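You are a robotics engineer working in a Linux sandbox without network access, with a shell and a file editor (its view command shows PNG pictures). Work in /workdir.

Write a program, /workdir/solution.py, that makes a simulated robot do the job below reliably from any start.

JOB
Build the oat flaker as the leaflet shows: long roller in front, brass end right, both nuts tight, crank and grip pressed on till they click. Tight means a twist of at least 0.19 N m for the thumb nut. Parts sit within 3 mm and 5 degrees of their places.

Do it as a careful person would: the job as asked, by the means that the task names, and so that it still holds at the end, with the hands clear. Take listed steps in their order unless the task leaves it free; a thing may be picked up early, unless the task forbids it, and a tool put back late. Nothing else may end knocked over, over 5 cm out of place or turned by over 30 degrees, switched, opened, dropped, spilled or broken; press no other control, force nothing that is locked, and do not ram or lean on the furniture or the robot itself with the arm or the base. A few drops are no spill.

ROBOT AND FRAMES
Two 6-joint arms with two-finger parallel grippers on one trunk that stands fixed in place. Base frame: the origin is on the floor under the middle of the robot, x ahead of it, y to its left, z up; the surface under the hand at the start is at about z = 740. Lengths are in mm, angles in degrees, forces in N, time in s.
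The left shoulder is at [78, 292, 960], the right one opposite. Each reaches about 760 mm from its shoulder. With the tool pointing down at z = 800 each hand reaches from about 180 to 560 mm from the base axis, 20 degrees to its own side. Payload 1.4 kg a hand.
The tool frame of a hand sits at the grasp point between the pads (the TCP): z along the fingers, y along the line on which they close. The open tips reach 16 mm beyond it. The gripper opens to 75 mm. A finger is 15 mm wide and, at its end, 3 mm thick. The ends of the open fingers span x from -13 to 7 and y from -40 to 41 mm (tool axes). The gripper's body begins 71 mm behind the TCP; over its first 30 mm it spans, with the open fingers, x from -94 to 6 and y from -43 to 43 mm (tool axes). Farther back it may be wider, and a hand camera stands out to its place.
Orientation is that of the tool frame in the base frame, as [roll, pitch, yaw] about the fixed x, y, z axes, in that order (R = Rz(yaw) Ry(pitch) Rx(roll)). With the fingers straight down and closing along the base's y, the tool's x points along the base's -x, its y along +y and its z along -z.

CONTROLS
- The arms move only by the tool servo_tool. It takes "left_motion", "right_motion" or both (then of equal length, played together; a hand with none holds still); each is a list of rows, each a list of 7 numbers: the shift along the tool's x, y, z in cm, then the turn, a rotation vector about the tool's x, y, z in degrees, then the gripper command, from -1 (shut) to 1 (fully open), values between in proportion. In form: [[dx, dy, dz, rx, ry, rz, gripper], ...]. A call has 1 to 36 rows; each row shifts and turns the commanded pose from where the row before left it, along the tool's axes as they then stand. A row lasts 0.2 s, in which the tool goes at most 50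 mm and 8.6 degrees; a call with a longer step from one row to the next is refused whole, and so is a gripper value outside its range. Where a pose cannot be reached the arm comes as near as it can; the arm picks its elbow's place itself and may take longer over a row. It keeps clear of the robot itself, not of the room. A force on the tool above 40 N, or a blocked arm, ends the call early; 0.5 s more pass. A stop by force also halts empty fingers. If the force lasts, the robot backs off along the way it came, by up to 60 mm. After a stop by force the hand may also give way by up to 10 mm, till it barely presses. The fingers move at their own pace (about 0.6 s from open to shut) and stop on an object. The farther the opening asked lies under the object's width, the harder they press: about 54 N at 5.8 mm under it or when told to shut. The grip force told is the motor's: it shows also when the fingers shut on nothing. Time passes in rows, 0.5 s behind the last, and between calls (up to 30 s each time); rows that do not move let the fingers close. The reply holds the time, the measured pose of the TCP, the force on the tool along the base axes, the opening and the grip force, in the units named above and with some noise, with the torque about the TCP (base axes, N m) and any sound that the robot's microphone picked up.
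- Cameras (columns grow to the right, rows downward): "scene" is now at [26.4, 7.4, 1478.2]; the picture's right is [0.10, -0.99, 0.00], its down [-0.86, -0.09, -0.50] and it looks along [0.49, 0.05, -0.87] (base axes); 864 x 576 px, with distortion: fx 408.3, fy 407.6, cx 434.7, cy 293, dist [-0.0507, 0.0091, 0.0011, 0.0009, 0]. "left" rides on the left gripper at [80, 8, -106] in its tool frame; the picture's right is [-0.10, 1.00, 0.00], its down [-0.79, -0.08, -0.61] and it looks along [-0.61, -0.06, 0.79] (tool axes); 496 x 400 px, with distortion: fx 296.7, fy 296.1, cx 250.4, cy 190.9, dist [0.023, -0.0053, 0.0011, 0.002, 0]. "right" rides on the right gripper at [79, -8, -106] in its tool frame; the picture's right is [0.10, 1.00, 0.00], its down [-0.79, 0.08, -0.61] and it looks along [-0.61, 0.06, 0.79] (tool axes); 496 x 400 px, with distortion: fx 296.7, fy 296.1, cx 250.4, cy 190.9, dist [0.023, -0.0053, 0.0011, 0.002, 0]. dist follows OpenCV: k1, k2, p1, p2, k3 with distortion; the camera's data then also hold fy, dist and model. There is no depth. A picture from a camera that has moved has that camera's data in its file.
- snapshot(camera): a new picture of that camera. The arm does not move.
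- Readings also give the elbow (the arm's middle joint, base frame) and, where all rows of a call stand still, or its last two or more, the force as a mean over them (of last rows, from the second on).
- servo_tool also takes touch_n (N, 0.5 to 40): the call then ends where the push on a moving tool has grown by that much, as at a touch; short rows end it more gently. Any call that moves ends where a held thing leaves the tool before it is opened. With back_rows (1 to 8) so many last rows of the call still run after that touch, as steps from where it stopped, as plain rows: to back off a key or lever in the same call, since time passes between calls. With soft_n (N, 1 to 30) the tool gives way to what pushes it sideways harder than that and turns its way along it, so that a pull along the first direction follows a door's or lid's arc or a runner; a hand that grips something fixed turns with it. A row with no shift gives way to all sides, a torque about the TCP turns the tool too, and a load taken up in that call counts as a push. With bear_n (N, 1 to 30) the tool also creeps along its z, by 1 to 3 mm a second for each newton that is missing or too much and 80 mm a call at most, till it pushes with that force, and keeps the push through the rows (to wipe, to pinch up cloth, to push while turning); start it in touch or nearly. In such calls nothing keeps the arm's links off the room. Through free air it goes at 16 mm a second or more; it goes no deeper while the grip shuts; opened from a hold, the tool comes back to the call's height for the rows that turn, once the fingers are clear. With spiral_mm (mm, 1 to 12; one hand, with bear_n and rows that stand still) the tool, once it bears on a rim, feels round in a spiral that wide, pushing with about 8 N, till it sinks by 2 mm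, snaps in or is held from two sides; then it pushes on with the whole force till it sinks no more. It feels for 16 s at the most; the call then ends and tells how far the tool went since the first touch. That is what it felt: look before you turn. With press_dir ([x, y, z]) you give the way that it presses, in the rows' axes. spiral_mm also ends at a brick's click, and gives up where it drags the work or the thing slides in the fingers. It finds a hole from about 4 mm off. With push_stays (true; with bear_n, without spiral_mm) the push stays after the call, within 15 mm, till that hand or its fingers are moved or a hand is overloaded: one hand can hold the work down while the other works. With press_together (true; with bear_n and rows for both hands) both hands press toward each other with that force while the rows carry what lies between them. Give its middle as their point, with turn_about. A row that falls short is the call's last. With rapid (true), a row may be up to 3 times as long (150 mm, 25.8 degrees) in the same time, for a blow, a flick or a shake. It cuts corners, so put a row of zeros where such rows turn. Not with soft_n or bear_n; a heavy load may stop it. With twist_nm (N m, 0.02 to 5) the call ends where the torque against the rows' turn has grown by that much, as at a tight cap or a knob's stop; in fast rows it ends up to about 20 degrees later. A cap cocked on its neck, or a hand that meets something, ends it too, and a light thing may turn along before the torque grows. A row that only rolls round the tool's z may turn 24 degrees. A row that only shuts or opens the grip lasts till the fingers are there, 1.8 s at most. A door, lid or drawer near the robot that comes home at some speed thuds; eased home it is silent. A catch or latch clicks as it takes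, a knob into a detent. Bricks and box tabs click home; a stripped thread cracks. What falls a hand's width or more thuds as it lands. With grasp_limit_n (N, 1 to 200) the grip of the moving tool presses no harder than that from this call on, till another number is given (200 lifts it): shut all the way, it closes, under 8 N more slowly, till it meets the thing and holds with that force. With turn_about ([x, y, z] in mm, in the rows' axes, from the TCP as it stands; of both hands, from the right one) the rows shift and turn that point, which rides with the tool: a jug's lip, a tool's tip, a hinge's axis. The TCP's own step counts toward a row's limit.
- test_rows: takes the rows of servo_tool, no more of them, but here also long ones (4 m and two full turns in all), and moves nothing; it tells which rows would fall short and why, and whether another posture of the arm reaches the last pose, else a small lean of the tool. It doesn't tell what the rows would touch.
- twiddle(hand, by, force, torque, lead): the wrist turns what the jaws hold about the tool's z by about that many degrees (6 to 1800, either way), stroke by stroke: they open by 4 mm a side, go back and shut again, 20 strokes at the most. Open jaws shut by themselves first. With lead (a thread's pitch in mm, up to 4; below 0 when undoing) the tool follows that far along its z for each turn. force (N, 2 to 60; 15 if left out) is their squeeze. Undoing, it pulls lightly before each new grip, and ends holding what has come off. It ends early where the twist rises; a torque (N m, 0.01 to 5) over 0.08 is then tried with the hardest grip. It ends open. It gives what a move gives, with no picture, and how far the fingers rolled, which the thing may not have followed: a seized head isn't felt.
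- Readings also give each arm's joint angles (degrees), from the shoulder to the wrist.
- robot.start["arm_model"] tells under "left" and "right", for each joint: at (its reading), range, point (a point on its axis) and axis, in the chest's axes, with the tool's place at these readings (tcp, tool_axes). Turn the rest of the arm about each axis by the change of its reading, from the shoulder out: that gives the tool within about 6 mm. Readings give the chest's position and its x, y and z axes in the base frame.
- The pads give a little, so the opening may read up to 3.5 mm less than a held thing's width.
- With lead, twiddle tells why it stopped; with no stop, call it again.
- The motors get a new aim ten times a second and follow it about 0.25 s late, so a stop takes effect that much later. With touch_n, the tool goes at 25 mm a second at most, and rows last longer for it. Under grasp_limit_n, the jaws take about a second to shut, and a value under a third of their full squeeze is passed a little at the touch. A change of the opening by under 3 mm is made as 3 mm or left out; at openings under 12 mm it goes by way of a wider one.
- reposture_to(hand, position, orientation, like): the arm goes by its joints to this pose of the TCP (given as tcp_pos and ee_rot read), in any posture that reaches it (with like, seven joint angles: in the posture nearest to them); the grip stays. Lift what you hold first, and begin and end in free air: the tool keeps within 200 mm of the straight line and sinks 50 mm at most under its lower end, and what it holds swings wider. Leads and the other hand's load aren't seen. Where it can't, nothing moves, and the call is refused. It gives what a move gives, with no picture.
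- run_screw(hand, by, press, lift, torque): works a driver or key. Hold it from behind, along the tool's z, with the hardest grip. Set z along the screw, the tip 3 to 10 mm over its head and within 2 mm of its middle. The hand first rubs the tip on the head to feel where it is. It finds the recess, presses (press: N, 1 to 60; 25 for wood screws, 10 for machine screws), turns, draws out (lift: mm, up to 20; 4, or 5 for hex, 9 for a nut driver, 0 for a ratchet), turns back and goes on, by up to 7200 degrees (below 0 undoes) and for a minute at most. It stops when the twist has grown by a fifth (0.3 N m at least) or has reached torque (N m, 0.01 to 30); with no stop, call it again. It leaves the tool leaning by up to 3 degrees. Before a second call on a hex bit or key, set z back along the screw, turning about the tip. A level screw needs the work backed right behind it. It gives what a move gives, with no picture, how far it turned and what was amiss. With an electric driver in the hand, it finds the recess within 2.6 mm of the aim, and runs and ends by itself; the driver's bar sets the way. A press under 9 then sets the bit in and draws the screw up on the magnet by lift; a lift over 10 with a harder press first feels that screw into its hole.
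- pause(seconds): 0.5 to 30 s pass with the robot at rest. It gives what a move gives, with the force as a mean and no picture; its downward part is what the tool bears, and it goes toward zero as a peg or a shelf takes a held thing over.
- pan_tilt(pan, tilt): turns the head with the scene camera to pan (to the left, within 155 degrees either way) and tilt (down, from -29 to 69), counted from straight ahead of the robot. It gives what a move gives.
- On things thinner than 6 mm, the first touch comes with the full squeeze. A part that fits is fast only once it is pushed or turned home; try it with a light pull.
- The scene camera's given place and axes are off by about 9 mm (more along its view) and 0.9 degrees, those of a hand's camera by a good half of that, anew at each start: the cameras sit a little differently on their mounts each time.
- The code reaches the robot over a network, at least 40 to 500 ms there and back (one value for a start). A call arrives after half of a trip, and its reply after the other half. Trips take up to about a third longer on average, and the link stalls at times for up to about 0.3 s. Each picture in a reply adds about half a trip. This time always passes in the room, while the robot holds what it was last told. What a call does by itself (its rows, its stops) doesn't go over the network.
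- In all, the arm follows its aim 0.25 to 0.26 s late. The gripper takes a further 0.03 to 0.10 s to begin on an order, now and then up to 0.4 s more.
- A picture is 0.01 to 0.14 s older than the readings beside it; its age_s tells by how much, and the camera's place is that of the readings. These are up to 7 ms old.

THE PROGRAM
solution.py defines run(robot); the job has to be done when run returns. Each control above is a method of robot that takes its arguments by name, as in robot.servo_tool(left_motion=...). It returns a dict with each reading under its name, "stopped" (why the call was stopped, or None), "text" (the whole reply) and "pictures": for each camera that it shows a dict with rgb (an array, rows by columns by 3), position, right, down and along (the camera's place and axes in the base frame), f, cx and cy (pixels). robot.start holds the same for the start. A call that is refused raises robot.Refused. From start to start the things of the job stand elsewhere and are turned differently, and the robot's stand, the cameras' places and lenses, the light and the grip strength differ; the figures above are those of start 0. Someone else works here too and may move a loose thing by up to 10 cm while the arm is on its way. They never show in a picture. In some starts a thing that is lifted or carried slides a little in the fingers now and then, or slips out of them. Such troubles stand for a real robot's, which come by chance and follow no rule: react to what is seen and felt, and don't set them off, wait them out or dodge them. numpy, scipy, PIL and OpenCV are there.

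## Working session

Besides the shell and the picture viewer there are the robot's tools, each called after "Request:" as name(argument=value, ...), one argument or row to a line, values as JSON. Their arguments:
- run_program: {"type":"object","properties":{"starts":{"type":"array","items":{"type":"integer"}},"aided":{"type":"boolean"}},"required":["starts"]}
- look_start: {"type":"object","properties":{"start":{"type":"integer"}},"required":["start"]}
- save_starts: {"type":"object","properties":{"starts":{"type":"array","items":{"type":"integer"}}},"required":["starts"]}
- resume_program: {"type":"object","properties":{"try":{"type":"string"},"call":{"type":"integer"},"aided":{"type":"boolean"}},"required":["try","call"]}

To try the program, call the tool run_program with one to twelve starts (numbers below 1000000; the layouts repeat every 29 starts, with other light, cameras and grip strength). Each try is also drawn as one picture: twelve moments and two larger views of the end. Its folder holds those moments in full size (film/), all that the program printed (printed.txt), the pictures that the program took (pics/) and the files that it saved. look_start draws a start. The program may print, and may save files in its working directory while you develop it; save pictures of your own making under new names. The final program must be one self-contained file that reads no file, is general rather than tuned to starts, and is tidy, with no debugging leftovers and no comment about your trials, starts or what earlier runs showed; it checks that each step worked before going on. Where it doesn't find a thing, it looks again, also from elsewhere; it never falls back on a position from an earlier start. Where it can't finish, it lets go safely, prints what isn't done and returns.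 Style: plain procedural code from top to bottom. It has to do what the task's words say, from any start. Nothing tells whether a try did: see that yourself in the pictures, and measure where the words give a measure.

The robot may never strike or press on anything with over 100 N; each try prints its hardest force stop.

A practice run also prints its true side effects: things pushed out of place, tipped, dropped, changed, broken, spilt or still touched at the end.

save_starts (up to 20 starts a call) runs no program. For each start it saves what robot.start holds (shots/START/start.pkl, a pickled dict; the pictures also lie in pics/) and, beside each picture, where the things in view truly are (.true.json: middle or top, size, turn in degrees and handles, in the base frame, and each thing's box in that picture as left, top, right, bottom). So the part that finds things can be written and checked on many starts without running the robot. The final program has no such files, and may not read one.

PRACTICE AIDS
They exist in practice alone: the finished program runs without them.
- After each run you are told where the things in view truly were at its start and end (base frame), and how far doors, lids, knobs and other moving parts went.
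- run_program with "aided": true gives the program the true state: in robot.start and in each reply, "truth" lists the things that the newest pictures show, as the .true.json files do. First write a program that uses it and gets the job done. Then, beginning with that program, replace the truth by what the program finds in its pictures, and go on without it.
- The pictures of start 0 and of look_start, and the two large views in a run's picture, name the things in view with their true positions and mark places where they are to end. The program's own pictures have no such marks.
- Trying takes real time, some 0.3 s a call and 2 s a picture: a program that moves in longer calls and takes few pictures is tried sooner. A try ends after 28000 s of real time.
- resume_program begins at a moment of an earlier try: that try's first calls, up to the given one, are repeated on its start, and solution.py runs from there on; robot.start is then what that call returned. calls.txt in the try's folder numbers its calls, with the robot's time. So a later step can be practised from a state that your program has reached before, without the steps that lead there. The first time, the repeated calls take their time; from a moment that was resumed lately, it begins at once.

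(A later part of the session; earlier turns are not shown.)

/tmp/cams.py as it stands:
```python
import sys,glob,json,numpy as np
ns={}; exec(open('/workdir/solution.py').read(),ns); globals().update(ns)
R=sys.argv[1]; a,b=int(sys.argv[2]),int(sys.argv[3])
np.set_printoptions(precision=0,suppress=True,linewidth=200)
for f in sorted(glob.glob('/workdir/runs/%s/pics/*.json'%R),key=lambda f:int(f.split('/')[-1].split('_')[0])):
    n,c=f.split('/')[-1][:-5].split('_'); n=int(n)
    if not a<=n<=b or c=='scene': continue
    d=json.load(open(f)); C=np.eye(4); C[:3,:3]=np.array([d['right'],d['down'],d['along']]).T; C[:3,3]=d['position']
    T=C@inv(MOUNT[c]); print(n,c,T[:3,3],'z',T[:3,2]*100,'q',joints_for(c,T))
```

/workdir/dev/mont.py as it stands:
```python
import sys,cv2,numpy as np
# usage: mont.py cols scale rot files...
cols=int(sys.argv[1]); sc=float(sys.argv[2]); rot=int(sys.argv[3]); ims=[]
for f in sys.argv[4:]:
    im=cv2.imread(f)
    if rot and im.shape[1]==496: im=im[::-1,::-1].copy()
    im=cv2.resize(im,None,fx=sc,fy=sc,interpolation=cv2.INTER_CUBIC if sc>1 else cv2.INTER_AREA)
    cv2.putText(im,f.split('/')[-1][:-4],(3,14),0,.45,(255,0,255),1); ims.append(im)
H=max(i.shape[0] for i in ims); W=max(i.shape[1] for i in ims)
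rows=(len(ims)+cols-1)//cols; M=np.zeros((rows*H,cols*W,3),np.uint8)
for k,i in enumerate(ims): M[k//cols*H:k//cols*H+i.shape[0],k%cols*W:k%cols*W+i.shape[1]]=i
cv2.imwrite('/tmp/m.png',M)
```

View /workdir/runs/030_start268/film.png

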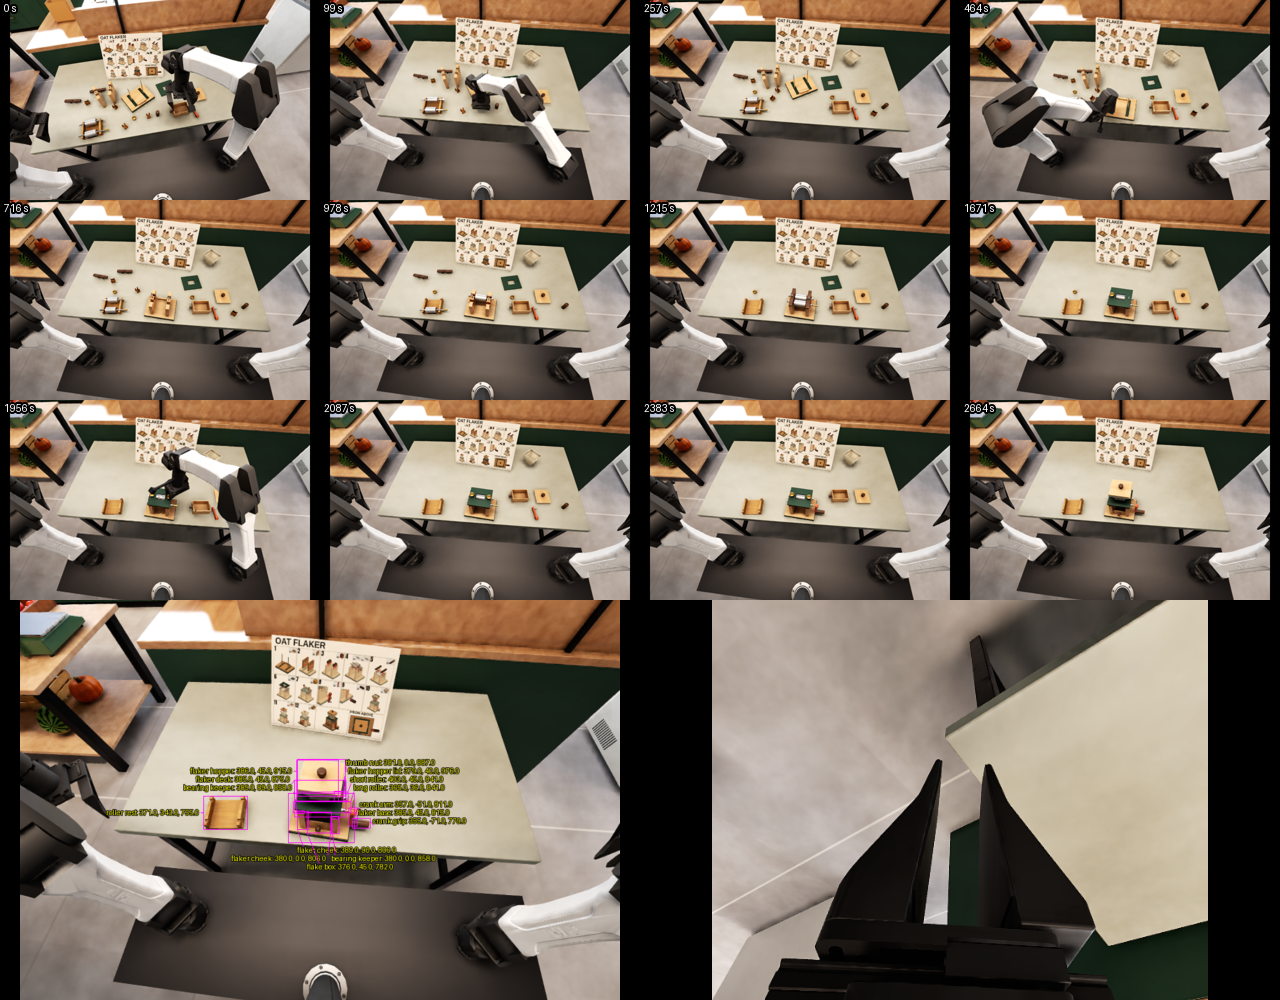

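```bash
cd /workdir && export OMP_NUM_THREADS=1; P=runs/030_start268/pics; python3 dev/mont.py 3 1 0 $P/1031_right.png $P/1034_right.png $P/1036_right.png $P/1038_right.png $P/1042_right.png $P/1045_right.png; cp /tmp/m.png /tmp/m268.png; python3 /tmp/cams.py 030_start277 0 3000 | awk '$1>960' | head -70
```

```text
964 right [ 370. -115.  900.] z [   4.   -0. -100.] q [ 36.  27.  75.  76.   1. -36.]
967 left [375.  96. 919.] z [  6. -41. -91.] q [-26.  20.  83.  63.  20.  16.]
970 left [372.  89. 902.] z [  6. -42. -91.] q [-27.  20.  85.  59.  20.  15.]
976 right [ 372. -134.  781.] z [ 29.  87. -41.] q [  2.  43. 123. -23. -59.  40.]
979 right [ 372. -119.  781.] z [ 30.  86. -41.] q [  4.  44. 124. -29. -57.  45.]
996 right [ 369. -135.  778.] z [ 28.  87. -41.] q [  1.  44. 123. -24. -60.  40.]
999 right [ 372. -117.  905.] z [   4.    0. -100.] q [ 35.  27.  74.  77.   1. -36.]
1000 right [ 372. -117.  905.] z [   4.   -0. -100.] q [ 35.  27.  74.  77.   2. -36.]
1005 right [ 668. -352.  870.] z [ 73.   3. -68.] q [-6. 50. 55. 29. -6. -8.]
1008 right [ 681. -345.  855.] z [ 73.   3. -69.] q [-5. 54. 50. 29. -6. -7.]
1013 right [ 696. -346.  862.] z [ 73.   3. -68.] q [-5. 58. 42. 34. -5. -7.]
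1015 right [ 393.  101. 1003.] z [ 74.  -5. -67.] q [60. 41. 37. 76. 42. 56.]
1018 right [389. 103. 987.] z [ 83.  -8. -55.] q [63. 36. 53. 61. 51. 55.]
1022 right [390. 102. 978.] z [ 83.  -7. -55.] q [62. 36. 55. 58. 51. 55.]
1025 right [ 359.  104. 1006.] z [ 83.  -8. -54.] q [66. 34. 51. 69. 53. 60.]
1027 right [ 313.  -52. 1011.] z [ 29.  21. -93.] q [46.  8. 75. 76.  4.  2.]
1030 left [325. 126. 943.] z [ 41. -30. -86.] q [-33.  -7. 109.  48.   2.   4.]
1033 right [291.  48. 955.] z [ 63.   1. -78.] q [65. 19. 77. 64. 34. 61.]
1037 left [315. 265. 894.] z [  9. -25. -96.] q [ -7.  -1. 110.  64.  14.  53.]
1039 left [238. 105. 862.] z [ 26.  -2. -97.] q [-49.   2. 115.  51. -10. -34.]
1042 right [ 264. -371.  891.] z [-20.   3. -98.] q [-18.  12. 101.  78.   2.  -1.]
1044 right [ 221. -144.  868.] z [   3.   -1. -100.] q [ 39.   3. 114.  62.   2.  32.]
1047 left [201. 237. 959.] z [  -7.    4. -100.] q [-27. -12. 107.  89.  -0.   8.]
1049 left [261. 338. 898.] z [-34.  -4. -94.] q [ 9. 17. 97. 86. -1.  3.]
1051 left [248. 468. 870.] z [  -7.   -4. -100.] q [ 41.  15. 101.  69.  -1.   1.]
1054 right [ 449. -372.  870.] z [   2.   -5. -100.] q [-9. 39. 63. 77.  3. -0.]
1056 right [ 459. -167.  868.] z [   4.   -3. -100.] q [19. 46. 52. 80.  2.  0.]
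1059 left [439. 261. 857.] z [ 15. -20. -97.] q [-5. 27. 85. 58. 11. 39.]
1061 left [454. 342. 871.] z [  -7.   -0. -100.] q [ 6. 45. 53. 86. -0.  3.]
1063 left [430. 483. 825.] z [ 20.  11. -97.] q [26. 36. 79. 52. -1.  2.]
1065 left [316. 265. 890.] z [  9. -25. -96.] q [ -6.  -0. 111.  62.  14.  52.]
1067 left [242. 123. 857.] z [ 24.  -4. -97.] q [-45.   1. 118.  50.  -8. -26.]
1070 right [ 231. -433.  871.] z [  -0.   -6. -100.] q [-27.  -2. 119.  62.   3. -50.]
1072 right [ 302. -226.  870.] z [   4.   -2. -100.] q [ 26.   6. 110.  62.   2. -46.]
1075 left [173. 189. 958.] z [  -6.    5. -100.] q [-38. -12. 107.  89.  -0. -23.]
1078 left [252. 272. 870.] z [  -8.   -0. -100.] q [  1.  -0. 118.  67.  -0. -45.]
1080 left [303. 431. 869.] z [  -7.   -4. -100.] q [ 35.  17.  98.  70.  -0. -46.]
1083 right [ 468. -441.  871.] z [   1.   -5. -100.] q [-14.  45.  54.  80.   3. -44.]
1085 right [ 513. -216.  872.] z [   5.   -3. -100.] q [ 15.  52.  40.  86.   2. -43.]
1088 left [442. 260. 859.] z [ 16. -20. -97.] q [-5. 27. 85. 58. 11. 39.]
1090 left [478. 276. 871.] z [  -8.    0. -100.] q [  1.  49.  47.  88.  -0. -42.]
1092 left [492. 415. 825.] z [  5.  26. -96.] q [ 14.  45.  62.  66. -14. -49.]
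1094 left [373. 285. 888.] z [  1. -29. -96.] q [-1. 14. 95. 70. 17. 73.]
1096 left [236. 108. 856.] z [ 25.  -1. -97.] q [-49.   3. 116.  51. -11. -35.]
1099 right [ 259. -300.  873.] z [   2.   -4. -100.] q [ -8.  -6. 121.  63.   2.  49.]
1101 right [ 222. -119.  874.] z [   4.    0. -100.] q [ 41.   3. 112.  63.   1.  50.]
1104 left [299. 261. 827.] z [  1. -28. -96.] q [ -7.   5. 121.  50.  16.  66.]
1106 left [246. 398. 870.] z [  -8.   -2. -100.] q [ 18.   2. 115.  67.  -0.  52.]
1108 left [229. 535. 872.] z [  -6.   -4. -100.] q [47. 18. 95. 70. -1. 48.]
1111 right [ 479. -308.  875.] z [   2.   -4. -100.] q [-5. 41. 58. 79.  2. 45.]
1113 right [ 455. -128.  869.] z [   4.   -1. -100.] q [22. 47. 50. 81.  2. 24.]
1116 left [498. 251. 830.] z [  9. -25. -96.] q [-6. 42. 66. 65. 14. 54.]
1118 left [481. 405. 869.] z [  -7.   -1. -100.] q [10. 52. 41. 91. -0. 47.]
1120 left [429. 575. 826.] z [ 23. -11. -97.] q [37. 48. 58. 68. 13. 52.]
1124 right [266. -98. 881.] z [   5.    1. -100.] q [45. 15. 97. 66.  2.  1.]
1125 right [266. -98. 881.] z [   5.    1. -100.] q [45. 15. 97. 66.  2.  1.]
1127 right [ 254. -111.  904.] z [   5.    1. -100.] q [45. 10. 98. 70.  2.  1.]
1131 right [ 248. -116.  874.] z [   5.   -0. -100.] q [ 45.  11. 104.  64.   2.   1.]
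1134 left [309. 148. 913.] z [  -6.    4. -100.] q [-32.  19.  84.  81.   0.   6.]
1137 right [ 258. -373.  893.] z [-23.   2. -97.] q [-18.  13. 101.  80.   3.  -1.]
1139 right [ 272. -170.  892.] z [-18. -16. -97.] q [33. 21. 91. 82.  2.  1.]
1142 left [284. 175. 900.] z [-28.  18. -94.] q [-30.  27.  83.  90.  -1.   5.]
1144 left [263. 338. 898.] z [-34.  -5. -94.] q [ 9. 18. 97. 86. -1.  3.]
1146 left [245. 468. 869.] z [ -9.  -5. -99.] q [ 41.  16. 100.  70.  -1.   1.]
1149 right [ 450. -373.  872.] z [   2.   -5. -100.] q [-9. 39. 62. 77.  3. -0.]
1151 right [ 461. -167.  872.] z [   4.   -3. -100.] q [19. 46. 52. 81.  2.  1.]
1154 left [441. 262. 858.] z [ 16. -20. -97.] q [-5. 27. 85. 58. 11. 39.]
1156 left [455. 342. 871.] z [  -7.   -0. -100.] q [ 6. 46. 52. 86. -0.  3.]
1158 left [427. 482. 826.] z [ 20.  11. -97.] q [26. 35. 81. 52. -1.  2.]
1161 right [ 311. -181.  834.] z [  7.  28. -96.] q [ 25.   6. 119.  44. -13. -58.]
```

View /tmp/m268.png

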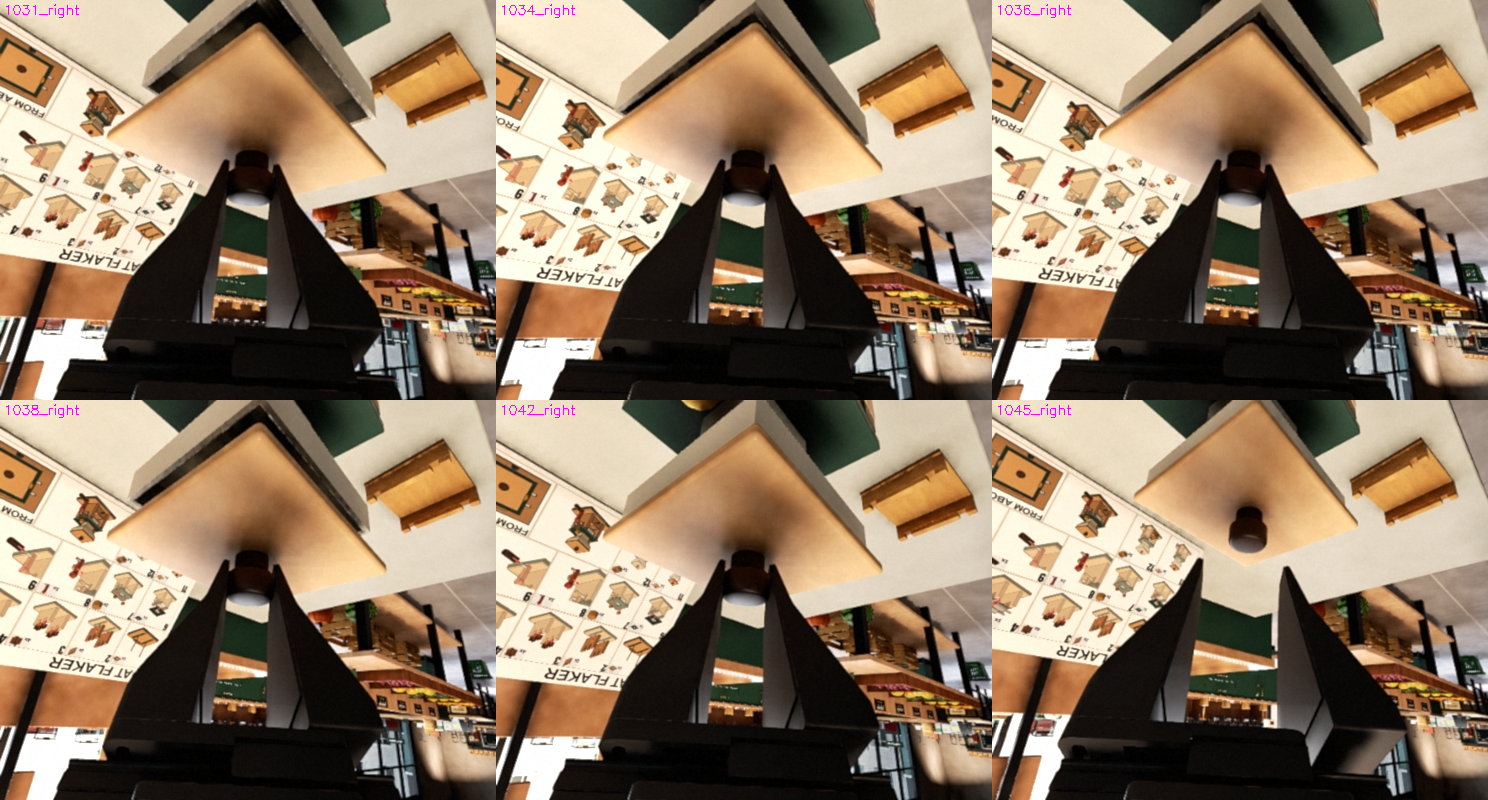

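```bash
cd /workdir && export OMP_NUM_THREADS=1; python3 /tmp/cams.py 030_start273 0 3000 | tail -42
```

```text
910 right [ 328. -108.  848.] z [ 32.  23. -92.] q [ 35.   9. 113.  35.  -0.   1.]
914 right [ 391. -123.  834.] z [ 24.  30. -92.] q [ 28.  20. 102.  37.  -9. -30.]
915 right [ 391. -123.  834.] z [ 24.  30. -92.] q [ 28.  20. 102.  37.  -9. -30.]
917 right [ 328. -107.  843.] z [ 31.  23. -92.] q [ 36.  10. 113.  34.  -0.   0.]
921 right [ 331. -107.  846.] z [ 34.  23. -91.] q [ 36.  10. 113.  33.   1.   1.]
924 left [301. 153. 911.] z [  -7.    0. -100.] q [-31.  17.  88.  79.   2.   3.]
927 right [ 253. -390.  893.] z [-16.   3. -99.] q [-23.   9. 103.  77.   2.  -4.]
929 right [ 270. -171.  884.] z [-16.  -9. -98.] q [31. 18. 95. 78. -0.  0.]
932 left [282. 210. 870.] z [  -7.   -1. -100.] q [-26.  10. 106.  67.   2.  32.]
934 left [267. 325. 897.] z [-32.  -7. -94.] q [ 8. 17. 97. 85.  2.  0.]
936 left [256. 458. 871.] z [  -5.   -7. -100.] q [ 40.  15. 101.  69.   1.  -2.]
939 right [ 447. -390.  870.] z [   8.   -4. -100.] q [-12.  36.  68.  71.   1.  -2.]
941 right [ 458. -177.  868.] z [   8.    2. -100.] q [17. 41. 60. 74.  1. -0.]
944 left [441. 244. 859.] z [ 15. -24. -96.] q [-7. 27. 84. 58. 13. 37.]
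946 left [458. 323. 872.] z [  -6.   -4. -100.] q [ 4. 46. 52. 86.  2. -0.]
948 left [437. 468. 826.] z [ 22.   8. -97.] q [25. 35. 80. 51.  1. -1.]
951 right [ 368. -141.  836.] z [ 26.  28. -93.] q [ 27.  15. 109.  35.  -8. -26.]
954 left [272.  69. 914.] z [  -7.    1. -100.] q [-40.  20.  83.  81.   2. -47.]
957 right [ 225. -448.  871.] z [   5.   -6. -100.] q [-32.  -4. 121.  59.   1. -53.]
959 right [ 298. -230.  869.] z [   8.    3. -100.] q [ 24.   2. 115.  58.   0. -47.]
962 left [226. 120. 873.] z [  -8.    1. -100.] q [-38.  10. 106.  68.   2. -45.]
964 left [256. 257. 870.] z [  -8.   -3. -100.] q [ -1.   0. 117.  67.   2. -50.]
966 left [314. 419. 872.] z [  -5.   -6. -100.] q [ 33.  17.  98.  70.   1. -49.]
969 right [ 463. -459.  871.] z [   8.   -4. -100.] q [-17.  41.  60.  74.   1. -46.]
971 right [ 508. -230.  871.] z [   8.    1. -100.] q [ 13.  47.  50.  79.   0. -45.]
975 left [440. 244. 857.] z [ 15. -24. -96.] q [-7. 27. 84. 58. 13. 36.]
977 left [482. 258. 873.] z [  -7.   -4. -100.] q [ -1.  49.  47.  89.   2. -45.]
979 left [498. 398. 826.] z [  6.  23. -97.] q [ 12.  45.  62.  67. -12. -52.]
981 left [419. 198. 890.] z [ -2. -33. -95.] q [-13.  25.  80.  72.  19.  65.]
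983 left [367. 234. 855.] z [  1. -32. -95.] q [ -9.  16. 101.  59.  19.  63.]
986 right [ 256. -312.  868.] z [   6.   -3. -100.] q [-12.  -9. 124.  60.   1.  46.]
988 right [ 216. -118.  871.] z [   6.    6. -100.] q [ 41.  -0. 116.  59.  -0.  50.]
991 left [299. 249. 828.] z [  1. -32. -95.] q [ -8.   6. 121.  50.  19.  64.]
993 left [250. 384. 866.] z [  -6.   -6. -100.] q [ 16.   2. 116.  66.   2.  48.]
995 left [239. 525. 871.] z [  -2.   -6. -100.] q [46. 18. 96. 70.  2. 45.]
998 right [ 476. -322.  870.] z [   8.   -2. -100.] q [-7. 38. 65. 73.  1. 43.]
1000 right [ 456. -103.  869.] z [   8.    3. -100.] q [23. 44. 55. 76.  0. 45.]
1003 left [479. 269. 858.] z [  9. -30. -95.] q [-2. 37. 69. 68. 17. 56.]
1005 left [486. 389. 871.] z [  -5.   -4. -100.] q [ 9. 52. 40. 91.  2. 44.]
1007 left [437. 560. 828.] z [ 25. -14. -96.] q [36. 47. 59. 67. 15. 49.]
1011 right [ 389. -122.  826.] z [ 23.  30. -93.] q [ 28.  21. 102.  36.  -9. -30.]
1012 right [ 389. -122.  826.] z [ 23.  30. -93.] q [ 28.  21. 102.  36.  -9. -30.]
```

```bash
cd /workdir && export OMP_NUM_THREADS=1; P=runs/030_start277/pics; python3 dev/mont.py 3 1 0 $P/1008_right.png $P/1013_right.png $P/1015_right.png $P/1018_right.png $P/1022_right.png $P/1025_right.png $P/1027_right.png $P/1030_left.png $P/1033_right.png; cp /tmp/m.png /tmp/m277.png;  python3 /tmp/cams.py 030_start273 830 912; python3 /tmp/cams.py 030_start277 1161 3000 | grep right | head -60
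```

```text
830 right [423. -76. 802.] z [ 33.   5. -94.] q [32. 36. 86. 41.  8. 28.]
836 right [431. -77. 805.] z [ 33.   5. -94.] q [31. 36. 84. 42.  7. 27.]
838 right [ 412. -453.  805.] z [ 21. -26. -94.] q [-24.  27.  99.  37.   9.  36.]
843 right [ 404. -445.  819.] z [ 20. -27. -94.] q [-23.  24. 100.  39.  10.  37.]
845 right [ 424. -240.  839.] z [ 17.  26. -95.] q [  9.  21.  98.  48. -13. -63.]
848 right [ 422. -228.  789.] z [ 15.  26. -96.] q [ 11.  28. 101.  39. -13. -61.]
852 right [ 423. -222.  789.] z [ 15.  25. -96.] q [ 12.  29. 100.  39. -13. -59.]
854 right [ 494. -168.  802.] z [ 36.  10. -93.] q [17. 39. 81. 38.  1.  3.]
859 right [ 477. -173.  833.] z [ 36.   8. -93.] q [17. 33. 83. 43.  2.  3.]
861 right [ 392. -296.  808.] z [ 12.   3. -99.] q [  5.  25. 101.  47.  -1. -39.]
863 right [ 392. -297.  790.] z [ 12.   3. -99.] q [  5.  28. 102.  43.  -1. -40.]
868 right [ 392. -295.  785.] z [ 10.   2. -99.] q [  5.  29. 101.  44.  -1. -39.]
870 right [ 348. -288.  791.] z [  7.   7. -99.] q [  9.  17. 119.  40.  -3. -79.]
875 right [ 347. -287.  810.] z [ 11.  -8. -99.] q [ 14.  15. 118.  43.   6. -75.]
878 right [ 355. -287.  805.] z [  7. -44. -90.] q [  9.  16. 115.  49.  26. 103.]
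880 right [ 352. -299.  786.] z [  6. -46. -89.] q [  8.  19. 117.  44.  28. 101.]
884 right [ 350. -312.  785.] z [  5. -46. -89.] q [  5.  19. 118.  43.  28.  98.]
886 right [398. -53. 846.] z [ 10.   4. -99.] q [33. 39. 69. 66.  1. 39.]
889 right [397. -31. 845.] z [   8.    5. -100.] q [35. 42. 63. 69.  0. 41.]
893 right [397. -17. 844.] z [   7.    4. -100.] q [36. 45. 59. 71.  1. 42.]
899 right [373. -97. 902.] z [   7.    5. -100.] q [ 37.  27.  74.  73.   0. -35.]
901 right [ 335. -104.  933.] z [   8.    5. -100.] q [ 37.  19.  78.  77.   0. -10.]
903 right [400. -96. 906.] z [   8.    5. -100.] q [ 37.  28.  72.  74.   0. -61.]
907 right [ 390. -125.  833.] z [ 24.  30. -92.] q [ 27.  20. 103.  36.  -9. -30.]
908 right [ 390. -125.  833.] z [ 24.  30. -92.] q [ 27.  20. 103.  36.  -9. -30.]
910 right [ 328. -108.  848.] z [ 32.  23. -92.] q [ 35.   9. 113.  35.  -0.   1.]
1161 right [ 311. -181.  834.] z [  7.  28. -96.] q [ 25.   6. 119.  44. -13. -58.]
1167 right [ 259. -123.  883.] z [   5.   -0. -100.] q [ 43.  11. 101.  66.   2.   1.]
1168 right [ 259. -123.  883.] z [   5.   -0. -100.] q [ 43.  11. 101.  66.   2.   1.]
1170 right [ 362. -107.  837.] z [-38.  -3. -92.] q [26. 55. 51. 95. -8. 24.]
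1172 right [ 243. -137.  907.] z [   4.   -1. -100.] q [ 43.   5. 102.  71.   2.   1.]
1176 right [ 363. -107.  843.] z [-38.  -3. -93.] q [26. 54. 51. 96. -8. 24.]
1179 right [ 359. -102.  820.] z [-38.  -2. -92.] q [27. 56. 53. 92. -9. 24.]
1188 right [ 368. -105.  845.] z [-37.  -1. -93.] q [26. 55. 49. 96. -8. 24.]
1190 right [ 243. -137.  907.] z [   4.   -1. -100.] q [ 43.   5. 102.  71.   2.   1.]
1194 right [ 251. -168.  881.] z [   3.   -1. -100.] q [ 35.   4. 109.  65.   1.   1.]
1195 right [ 251. -168.  881.] z [   3.   -1. -100.] q [ 35.   4. 109.  65.   1.   1.]
1197 right [ 388. -154.  831.] z [-37.  -3. -93.] q [19. 57. 49. 96. -5. 17.]
1199 right [ 234. -180.  906.] z [   3.   -1. -100.] q [ 35.  -2. 110.  71.   1.   1.]
1203 right [ 257. -124.  882.] z [   4.    0. -100.] q [ 43.  10. 102.  66.   2.   1.]
1204 right [ 257. -124.  882.] z [   4.    0. -100.] q [ 43.  10. 102.  66.   2.   1.]
1206 right [ 382. -106.  811.] z [-39.  -2. -92.] q [25. 62. 43. 96. -8. 22.]
1208 right [ 241. -142.  907.] z [   4.   -1. -100.] q [ 42.   4. 103.  71.   2.   1.]
1212 right [ 257. -129.  882.] z [   4.   -0. -100.] q [ 42.  10. 103.  66.   2.   2.]
1213 right [ 257. -129.  882.] z [   4.   -0. -100.] q [ 42.  10. 103.  66.   2.   2.]
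1215 right [ 380. -112.  810.] z [-39.  -2. -92.] q [24. 61. 45. 95. -8. 22.]
1217 right [ 242. -146.  908.] z [   4.    0. -100.] q [ 41.   3. 104.  71.   1.   1.]
1221 right [ 257. -116.  883.] z [   4.    0. -100.] q [ 44.  11. 101.  66.   2.   2.]
1222 right [ 257. -116.  883.] z [   4.    0. -100.] q [ 44.  11. 101.  66.   2.   2.]
1224 right [361. -98. 842.] z [-39.  -2. -92.] q [27. 55. 49. 97. -9. 24.]
1226 right [ 245. -132.  907.] z [   4.    0. -100.] q [ 43.   6. 101.  71.   1.   1.]
1230 right [ 254. -149.  881.] z [   4.   -1. -100.] q [ 39.   7. 106.  65.   2.   2.]
1232 right [ 372. -143.  834.] z [-37.  -2. -93.] q [21. 53. 55. 93. -7. 20.]
1234 right [ 241. -166.  901.] z [   3.   -0. -100.] q [ 37.   1. 108.  70.   1.   1.]
1252 right [ 262. -415.  896.] z [-23.   7. -97.] q [-28.  17.  95.  82.   3.  -1.]
1253 right [ 262. -415.  896.] z [-23.   7. -97.] q [-28.  17.  95.  82.   3.  -1.]
1255 right [ 250. -409.  923.] z [-24.   7. -97.] q [-28.  13.  94.  87.   3.  -1.]
1259 right [ 250. -409.  891.] z [-23.   7. -97.] q [-28.  15.  99.  80.   3.  -1.]
1265 right [ 258. -370.  889.] z [-24.   3. -97.] q [-17.  13. 101.  79.   2.  -1.]
1267 right [ 275. -166.  891.] z [-18. -15. -97.] q [33. 22. 90. 82.  2.  1.]
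1277 right [ 450. -372.  876.] z [   2.   -5. -100.] q [-9. 39. 62. 77.  2.  0.]
1279 right [ 465. -166.  869.] z [   4.   -2. -100.] q [19. 47. 50. 81.  2.  0.]
1289 right [ 212. -463.  873.] z [  -1.   -4. -100.] q [-37.  -0. 117.  63.   2. -49.]
1295 right [ 325. -198.  847.] z [  4.  29. -96.] q [ 20.   6. 115.  51. -15. -68.]
1296 right [ 325. -198.  847.] z [  4.  29. -96.] q [ 20.   6. 115.  51. -15. -68.]
1298 right [ 240. -155.  902.] z [   3.   -0. -100.] q [ 40.   2. 106.  70.   1.   1.]
1302 right [ 255. -127.  884.] z [   5.    0. -100.] q [ 42.   9. 103.  66.   2.   2.]
1303 right [ 255. -127.  884.] z [   5.    0. -100.] q [ 42.   9. 103.  66.   2.   2.]
1305 right [ 386. -116.  811.] z [-38.  -3. -92.] q [24. 62. 43. 96. -7. 21.]
1307 right [ 243. -146.  907.] z [   4.   -1. -100.] q [ 41.   4. 104.  71.   2.   1.]
1311 right [ 242. -449.  879.] z [  -2.   -5. -100.] q [-37.   5. 109.  65.   3.  -1.]
1312 right [ 242. -449.  879.] z [  -2.   -5. -100.] q [-37.   5. 109.  65.   3.  -1.]
1314 right [ 226. -438.  904.] z [  -1.   -5. -100.] q [-37.  -1. 109.  71.   3.  -1.]
1318 right [ 253. -458.  893.] z [-21.   9. -97.] q [-37.  20.  91.  82.   3.  -1.]
1324 right [ 259. -371.  892.] z [-24.   3. -97.] q [-17.  13. 101.  80.   3.  -1.]
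1326 right [ 277. -169.  890.] z [-18. -15. -97.] q [32. 22. 90. 82.  2.  0.]
1336 right [ 451. -371.  870.] z [   1.   -4. -100.] q [-9. 40. 62. 77.  2.  0.]
1338 right [ 463. -166.  871.] z [   4.   -2. -100.] q [19. 46. 50. 82.  2.  1.]
1348 right [ 209. -509.  871.] z [  -2.   -5. -100.] q [-45.   7. 110.  62.   3. -49.]
1354 right [ 232. -432.  872.] z [  -0.   -5. -100.] q [-27.  -2. 118.  62.   3. -49.]
1356 right [ 305. -226.  871.] z [   4.   -2. -100.] q [ 25.   6. 110.  62.   2. -47.]
1367 right [ 473. -440.  873.] z [   2.   -5. -100.] q [-14.  46.  52.  81.   3. -44.]
1369 right [ 512. -218.  872.] z [   4.   -3. -100.] q [ 15.  53.  39.  86.   2. -44.]
1379 right [ 274. -356.  835.] z [  9. -33. -94.] q [-11.  -5. 130.  46.  18.  64.]
1385 right [ 262. -300.  870.] z [   1.   -4. -100.] q [ -8.  -5. 121.  63.   2.  49.]
1387 right [ 223. -120.  869.] z [   4.   -0. -100.] q [ 41.   4. 113.  62.   2.  50.]
```

View /tmp/m277.png

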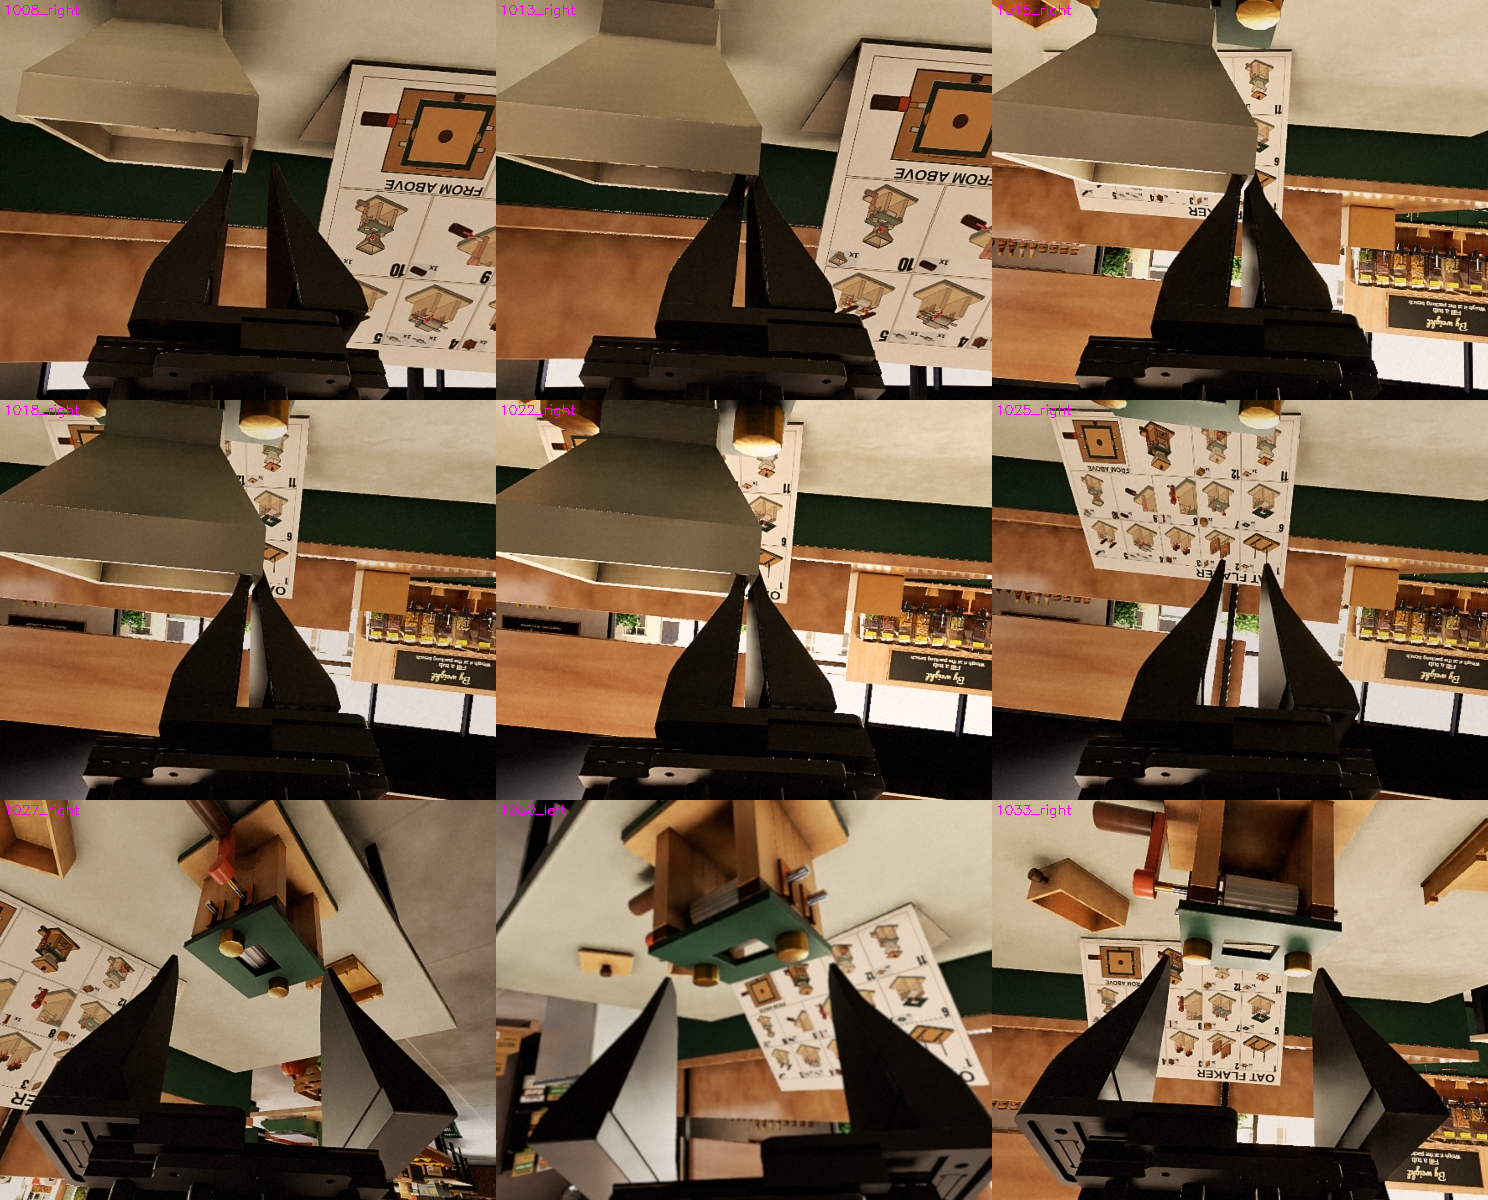

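```bash
cd /workdir && export OMP_NUM_THREADS=1; P=runs/030_start273/pics; python3 dev/mont.py 3 1 0 $P/884_right.png $P/886_right.png $P/889_right.png $P/893_right.png $P/899_right.png $P/907_right.png; cp /tmp/m.png /tmp/m273.png; awk '$1>=838 && $1<=868' runs/030_start273/calls.txt | tr '\n' ';'; P=runs/030_start277/pics; python3 dev/mont.py 3 1 0 $P/1044_right.png $P/1124_right.png $P/1170_right.png $P/1179_right.png $P/1252_right.png $P/1311_right.png; cp /tmp/m.png /tmp/m277b.png
```

```text
838 1971.0 s servo_tool;839 1971.1 s snapshot;840 1975.5 s servo_tool;841 1976.7 s servo_tool;842 1978.2 s servo_tool;843 1980.0 s servo_tool;844 1982.8 s servo_tool;845 1982.9 s snapshot;846 1985.4 s servo_tool;847 1985.5 s snapshot;848 1988.6 s servo_tool;849 1988.7 s snapshot;850 1994.4 s servo_tool;851 1994.5 s snapshot;852 1999.6 s servo_tool;853 1999.7 s snapshot;854 2000.5 s snapshot;855 2002.8 s servo_tool;856 2002.9 s snapshot;857 2007.5 s servo_tool;858 2007.6 s snapshot;859 2012.8 s servo_tool;860 2012.8 s snapshot;861 2013.5 s snapshot;862 2015.8 s servo_tool;863 2015.9 s snapshot;864 2020.5 s servo_tool;865 2020.6 s snapshot;866 2025.8 s servo_tool;867 2025.8 s snapshot;868 2030.8 s servo_tool;
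```

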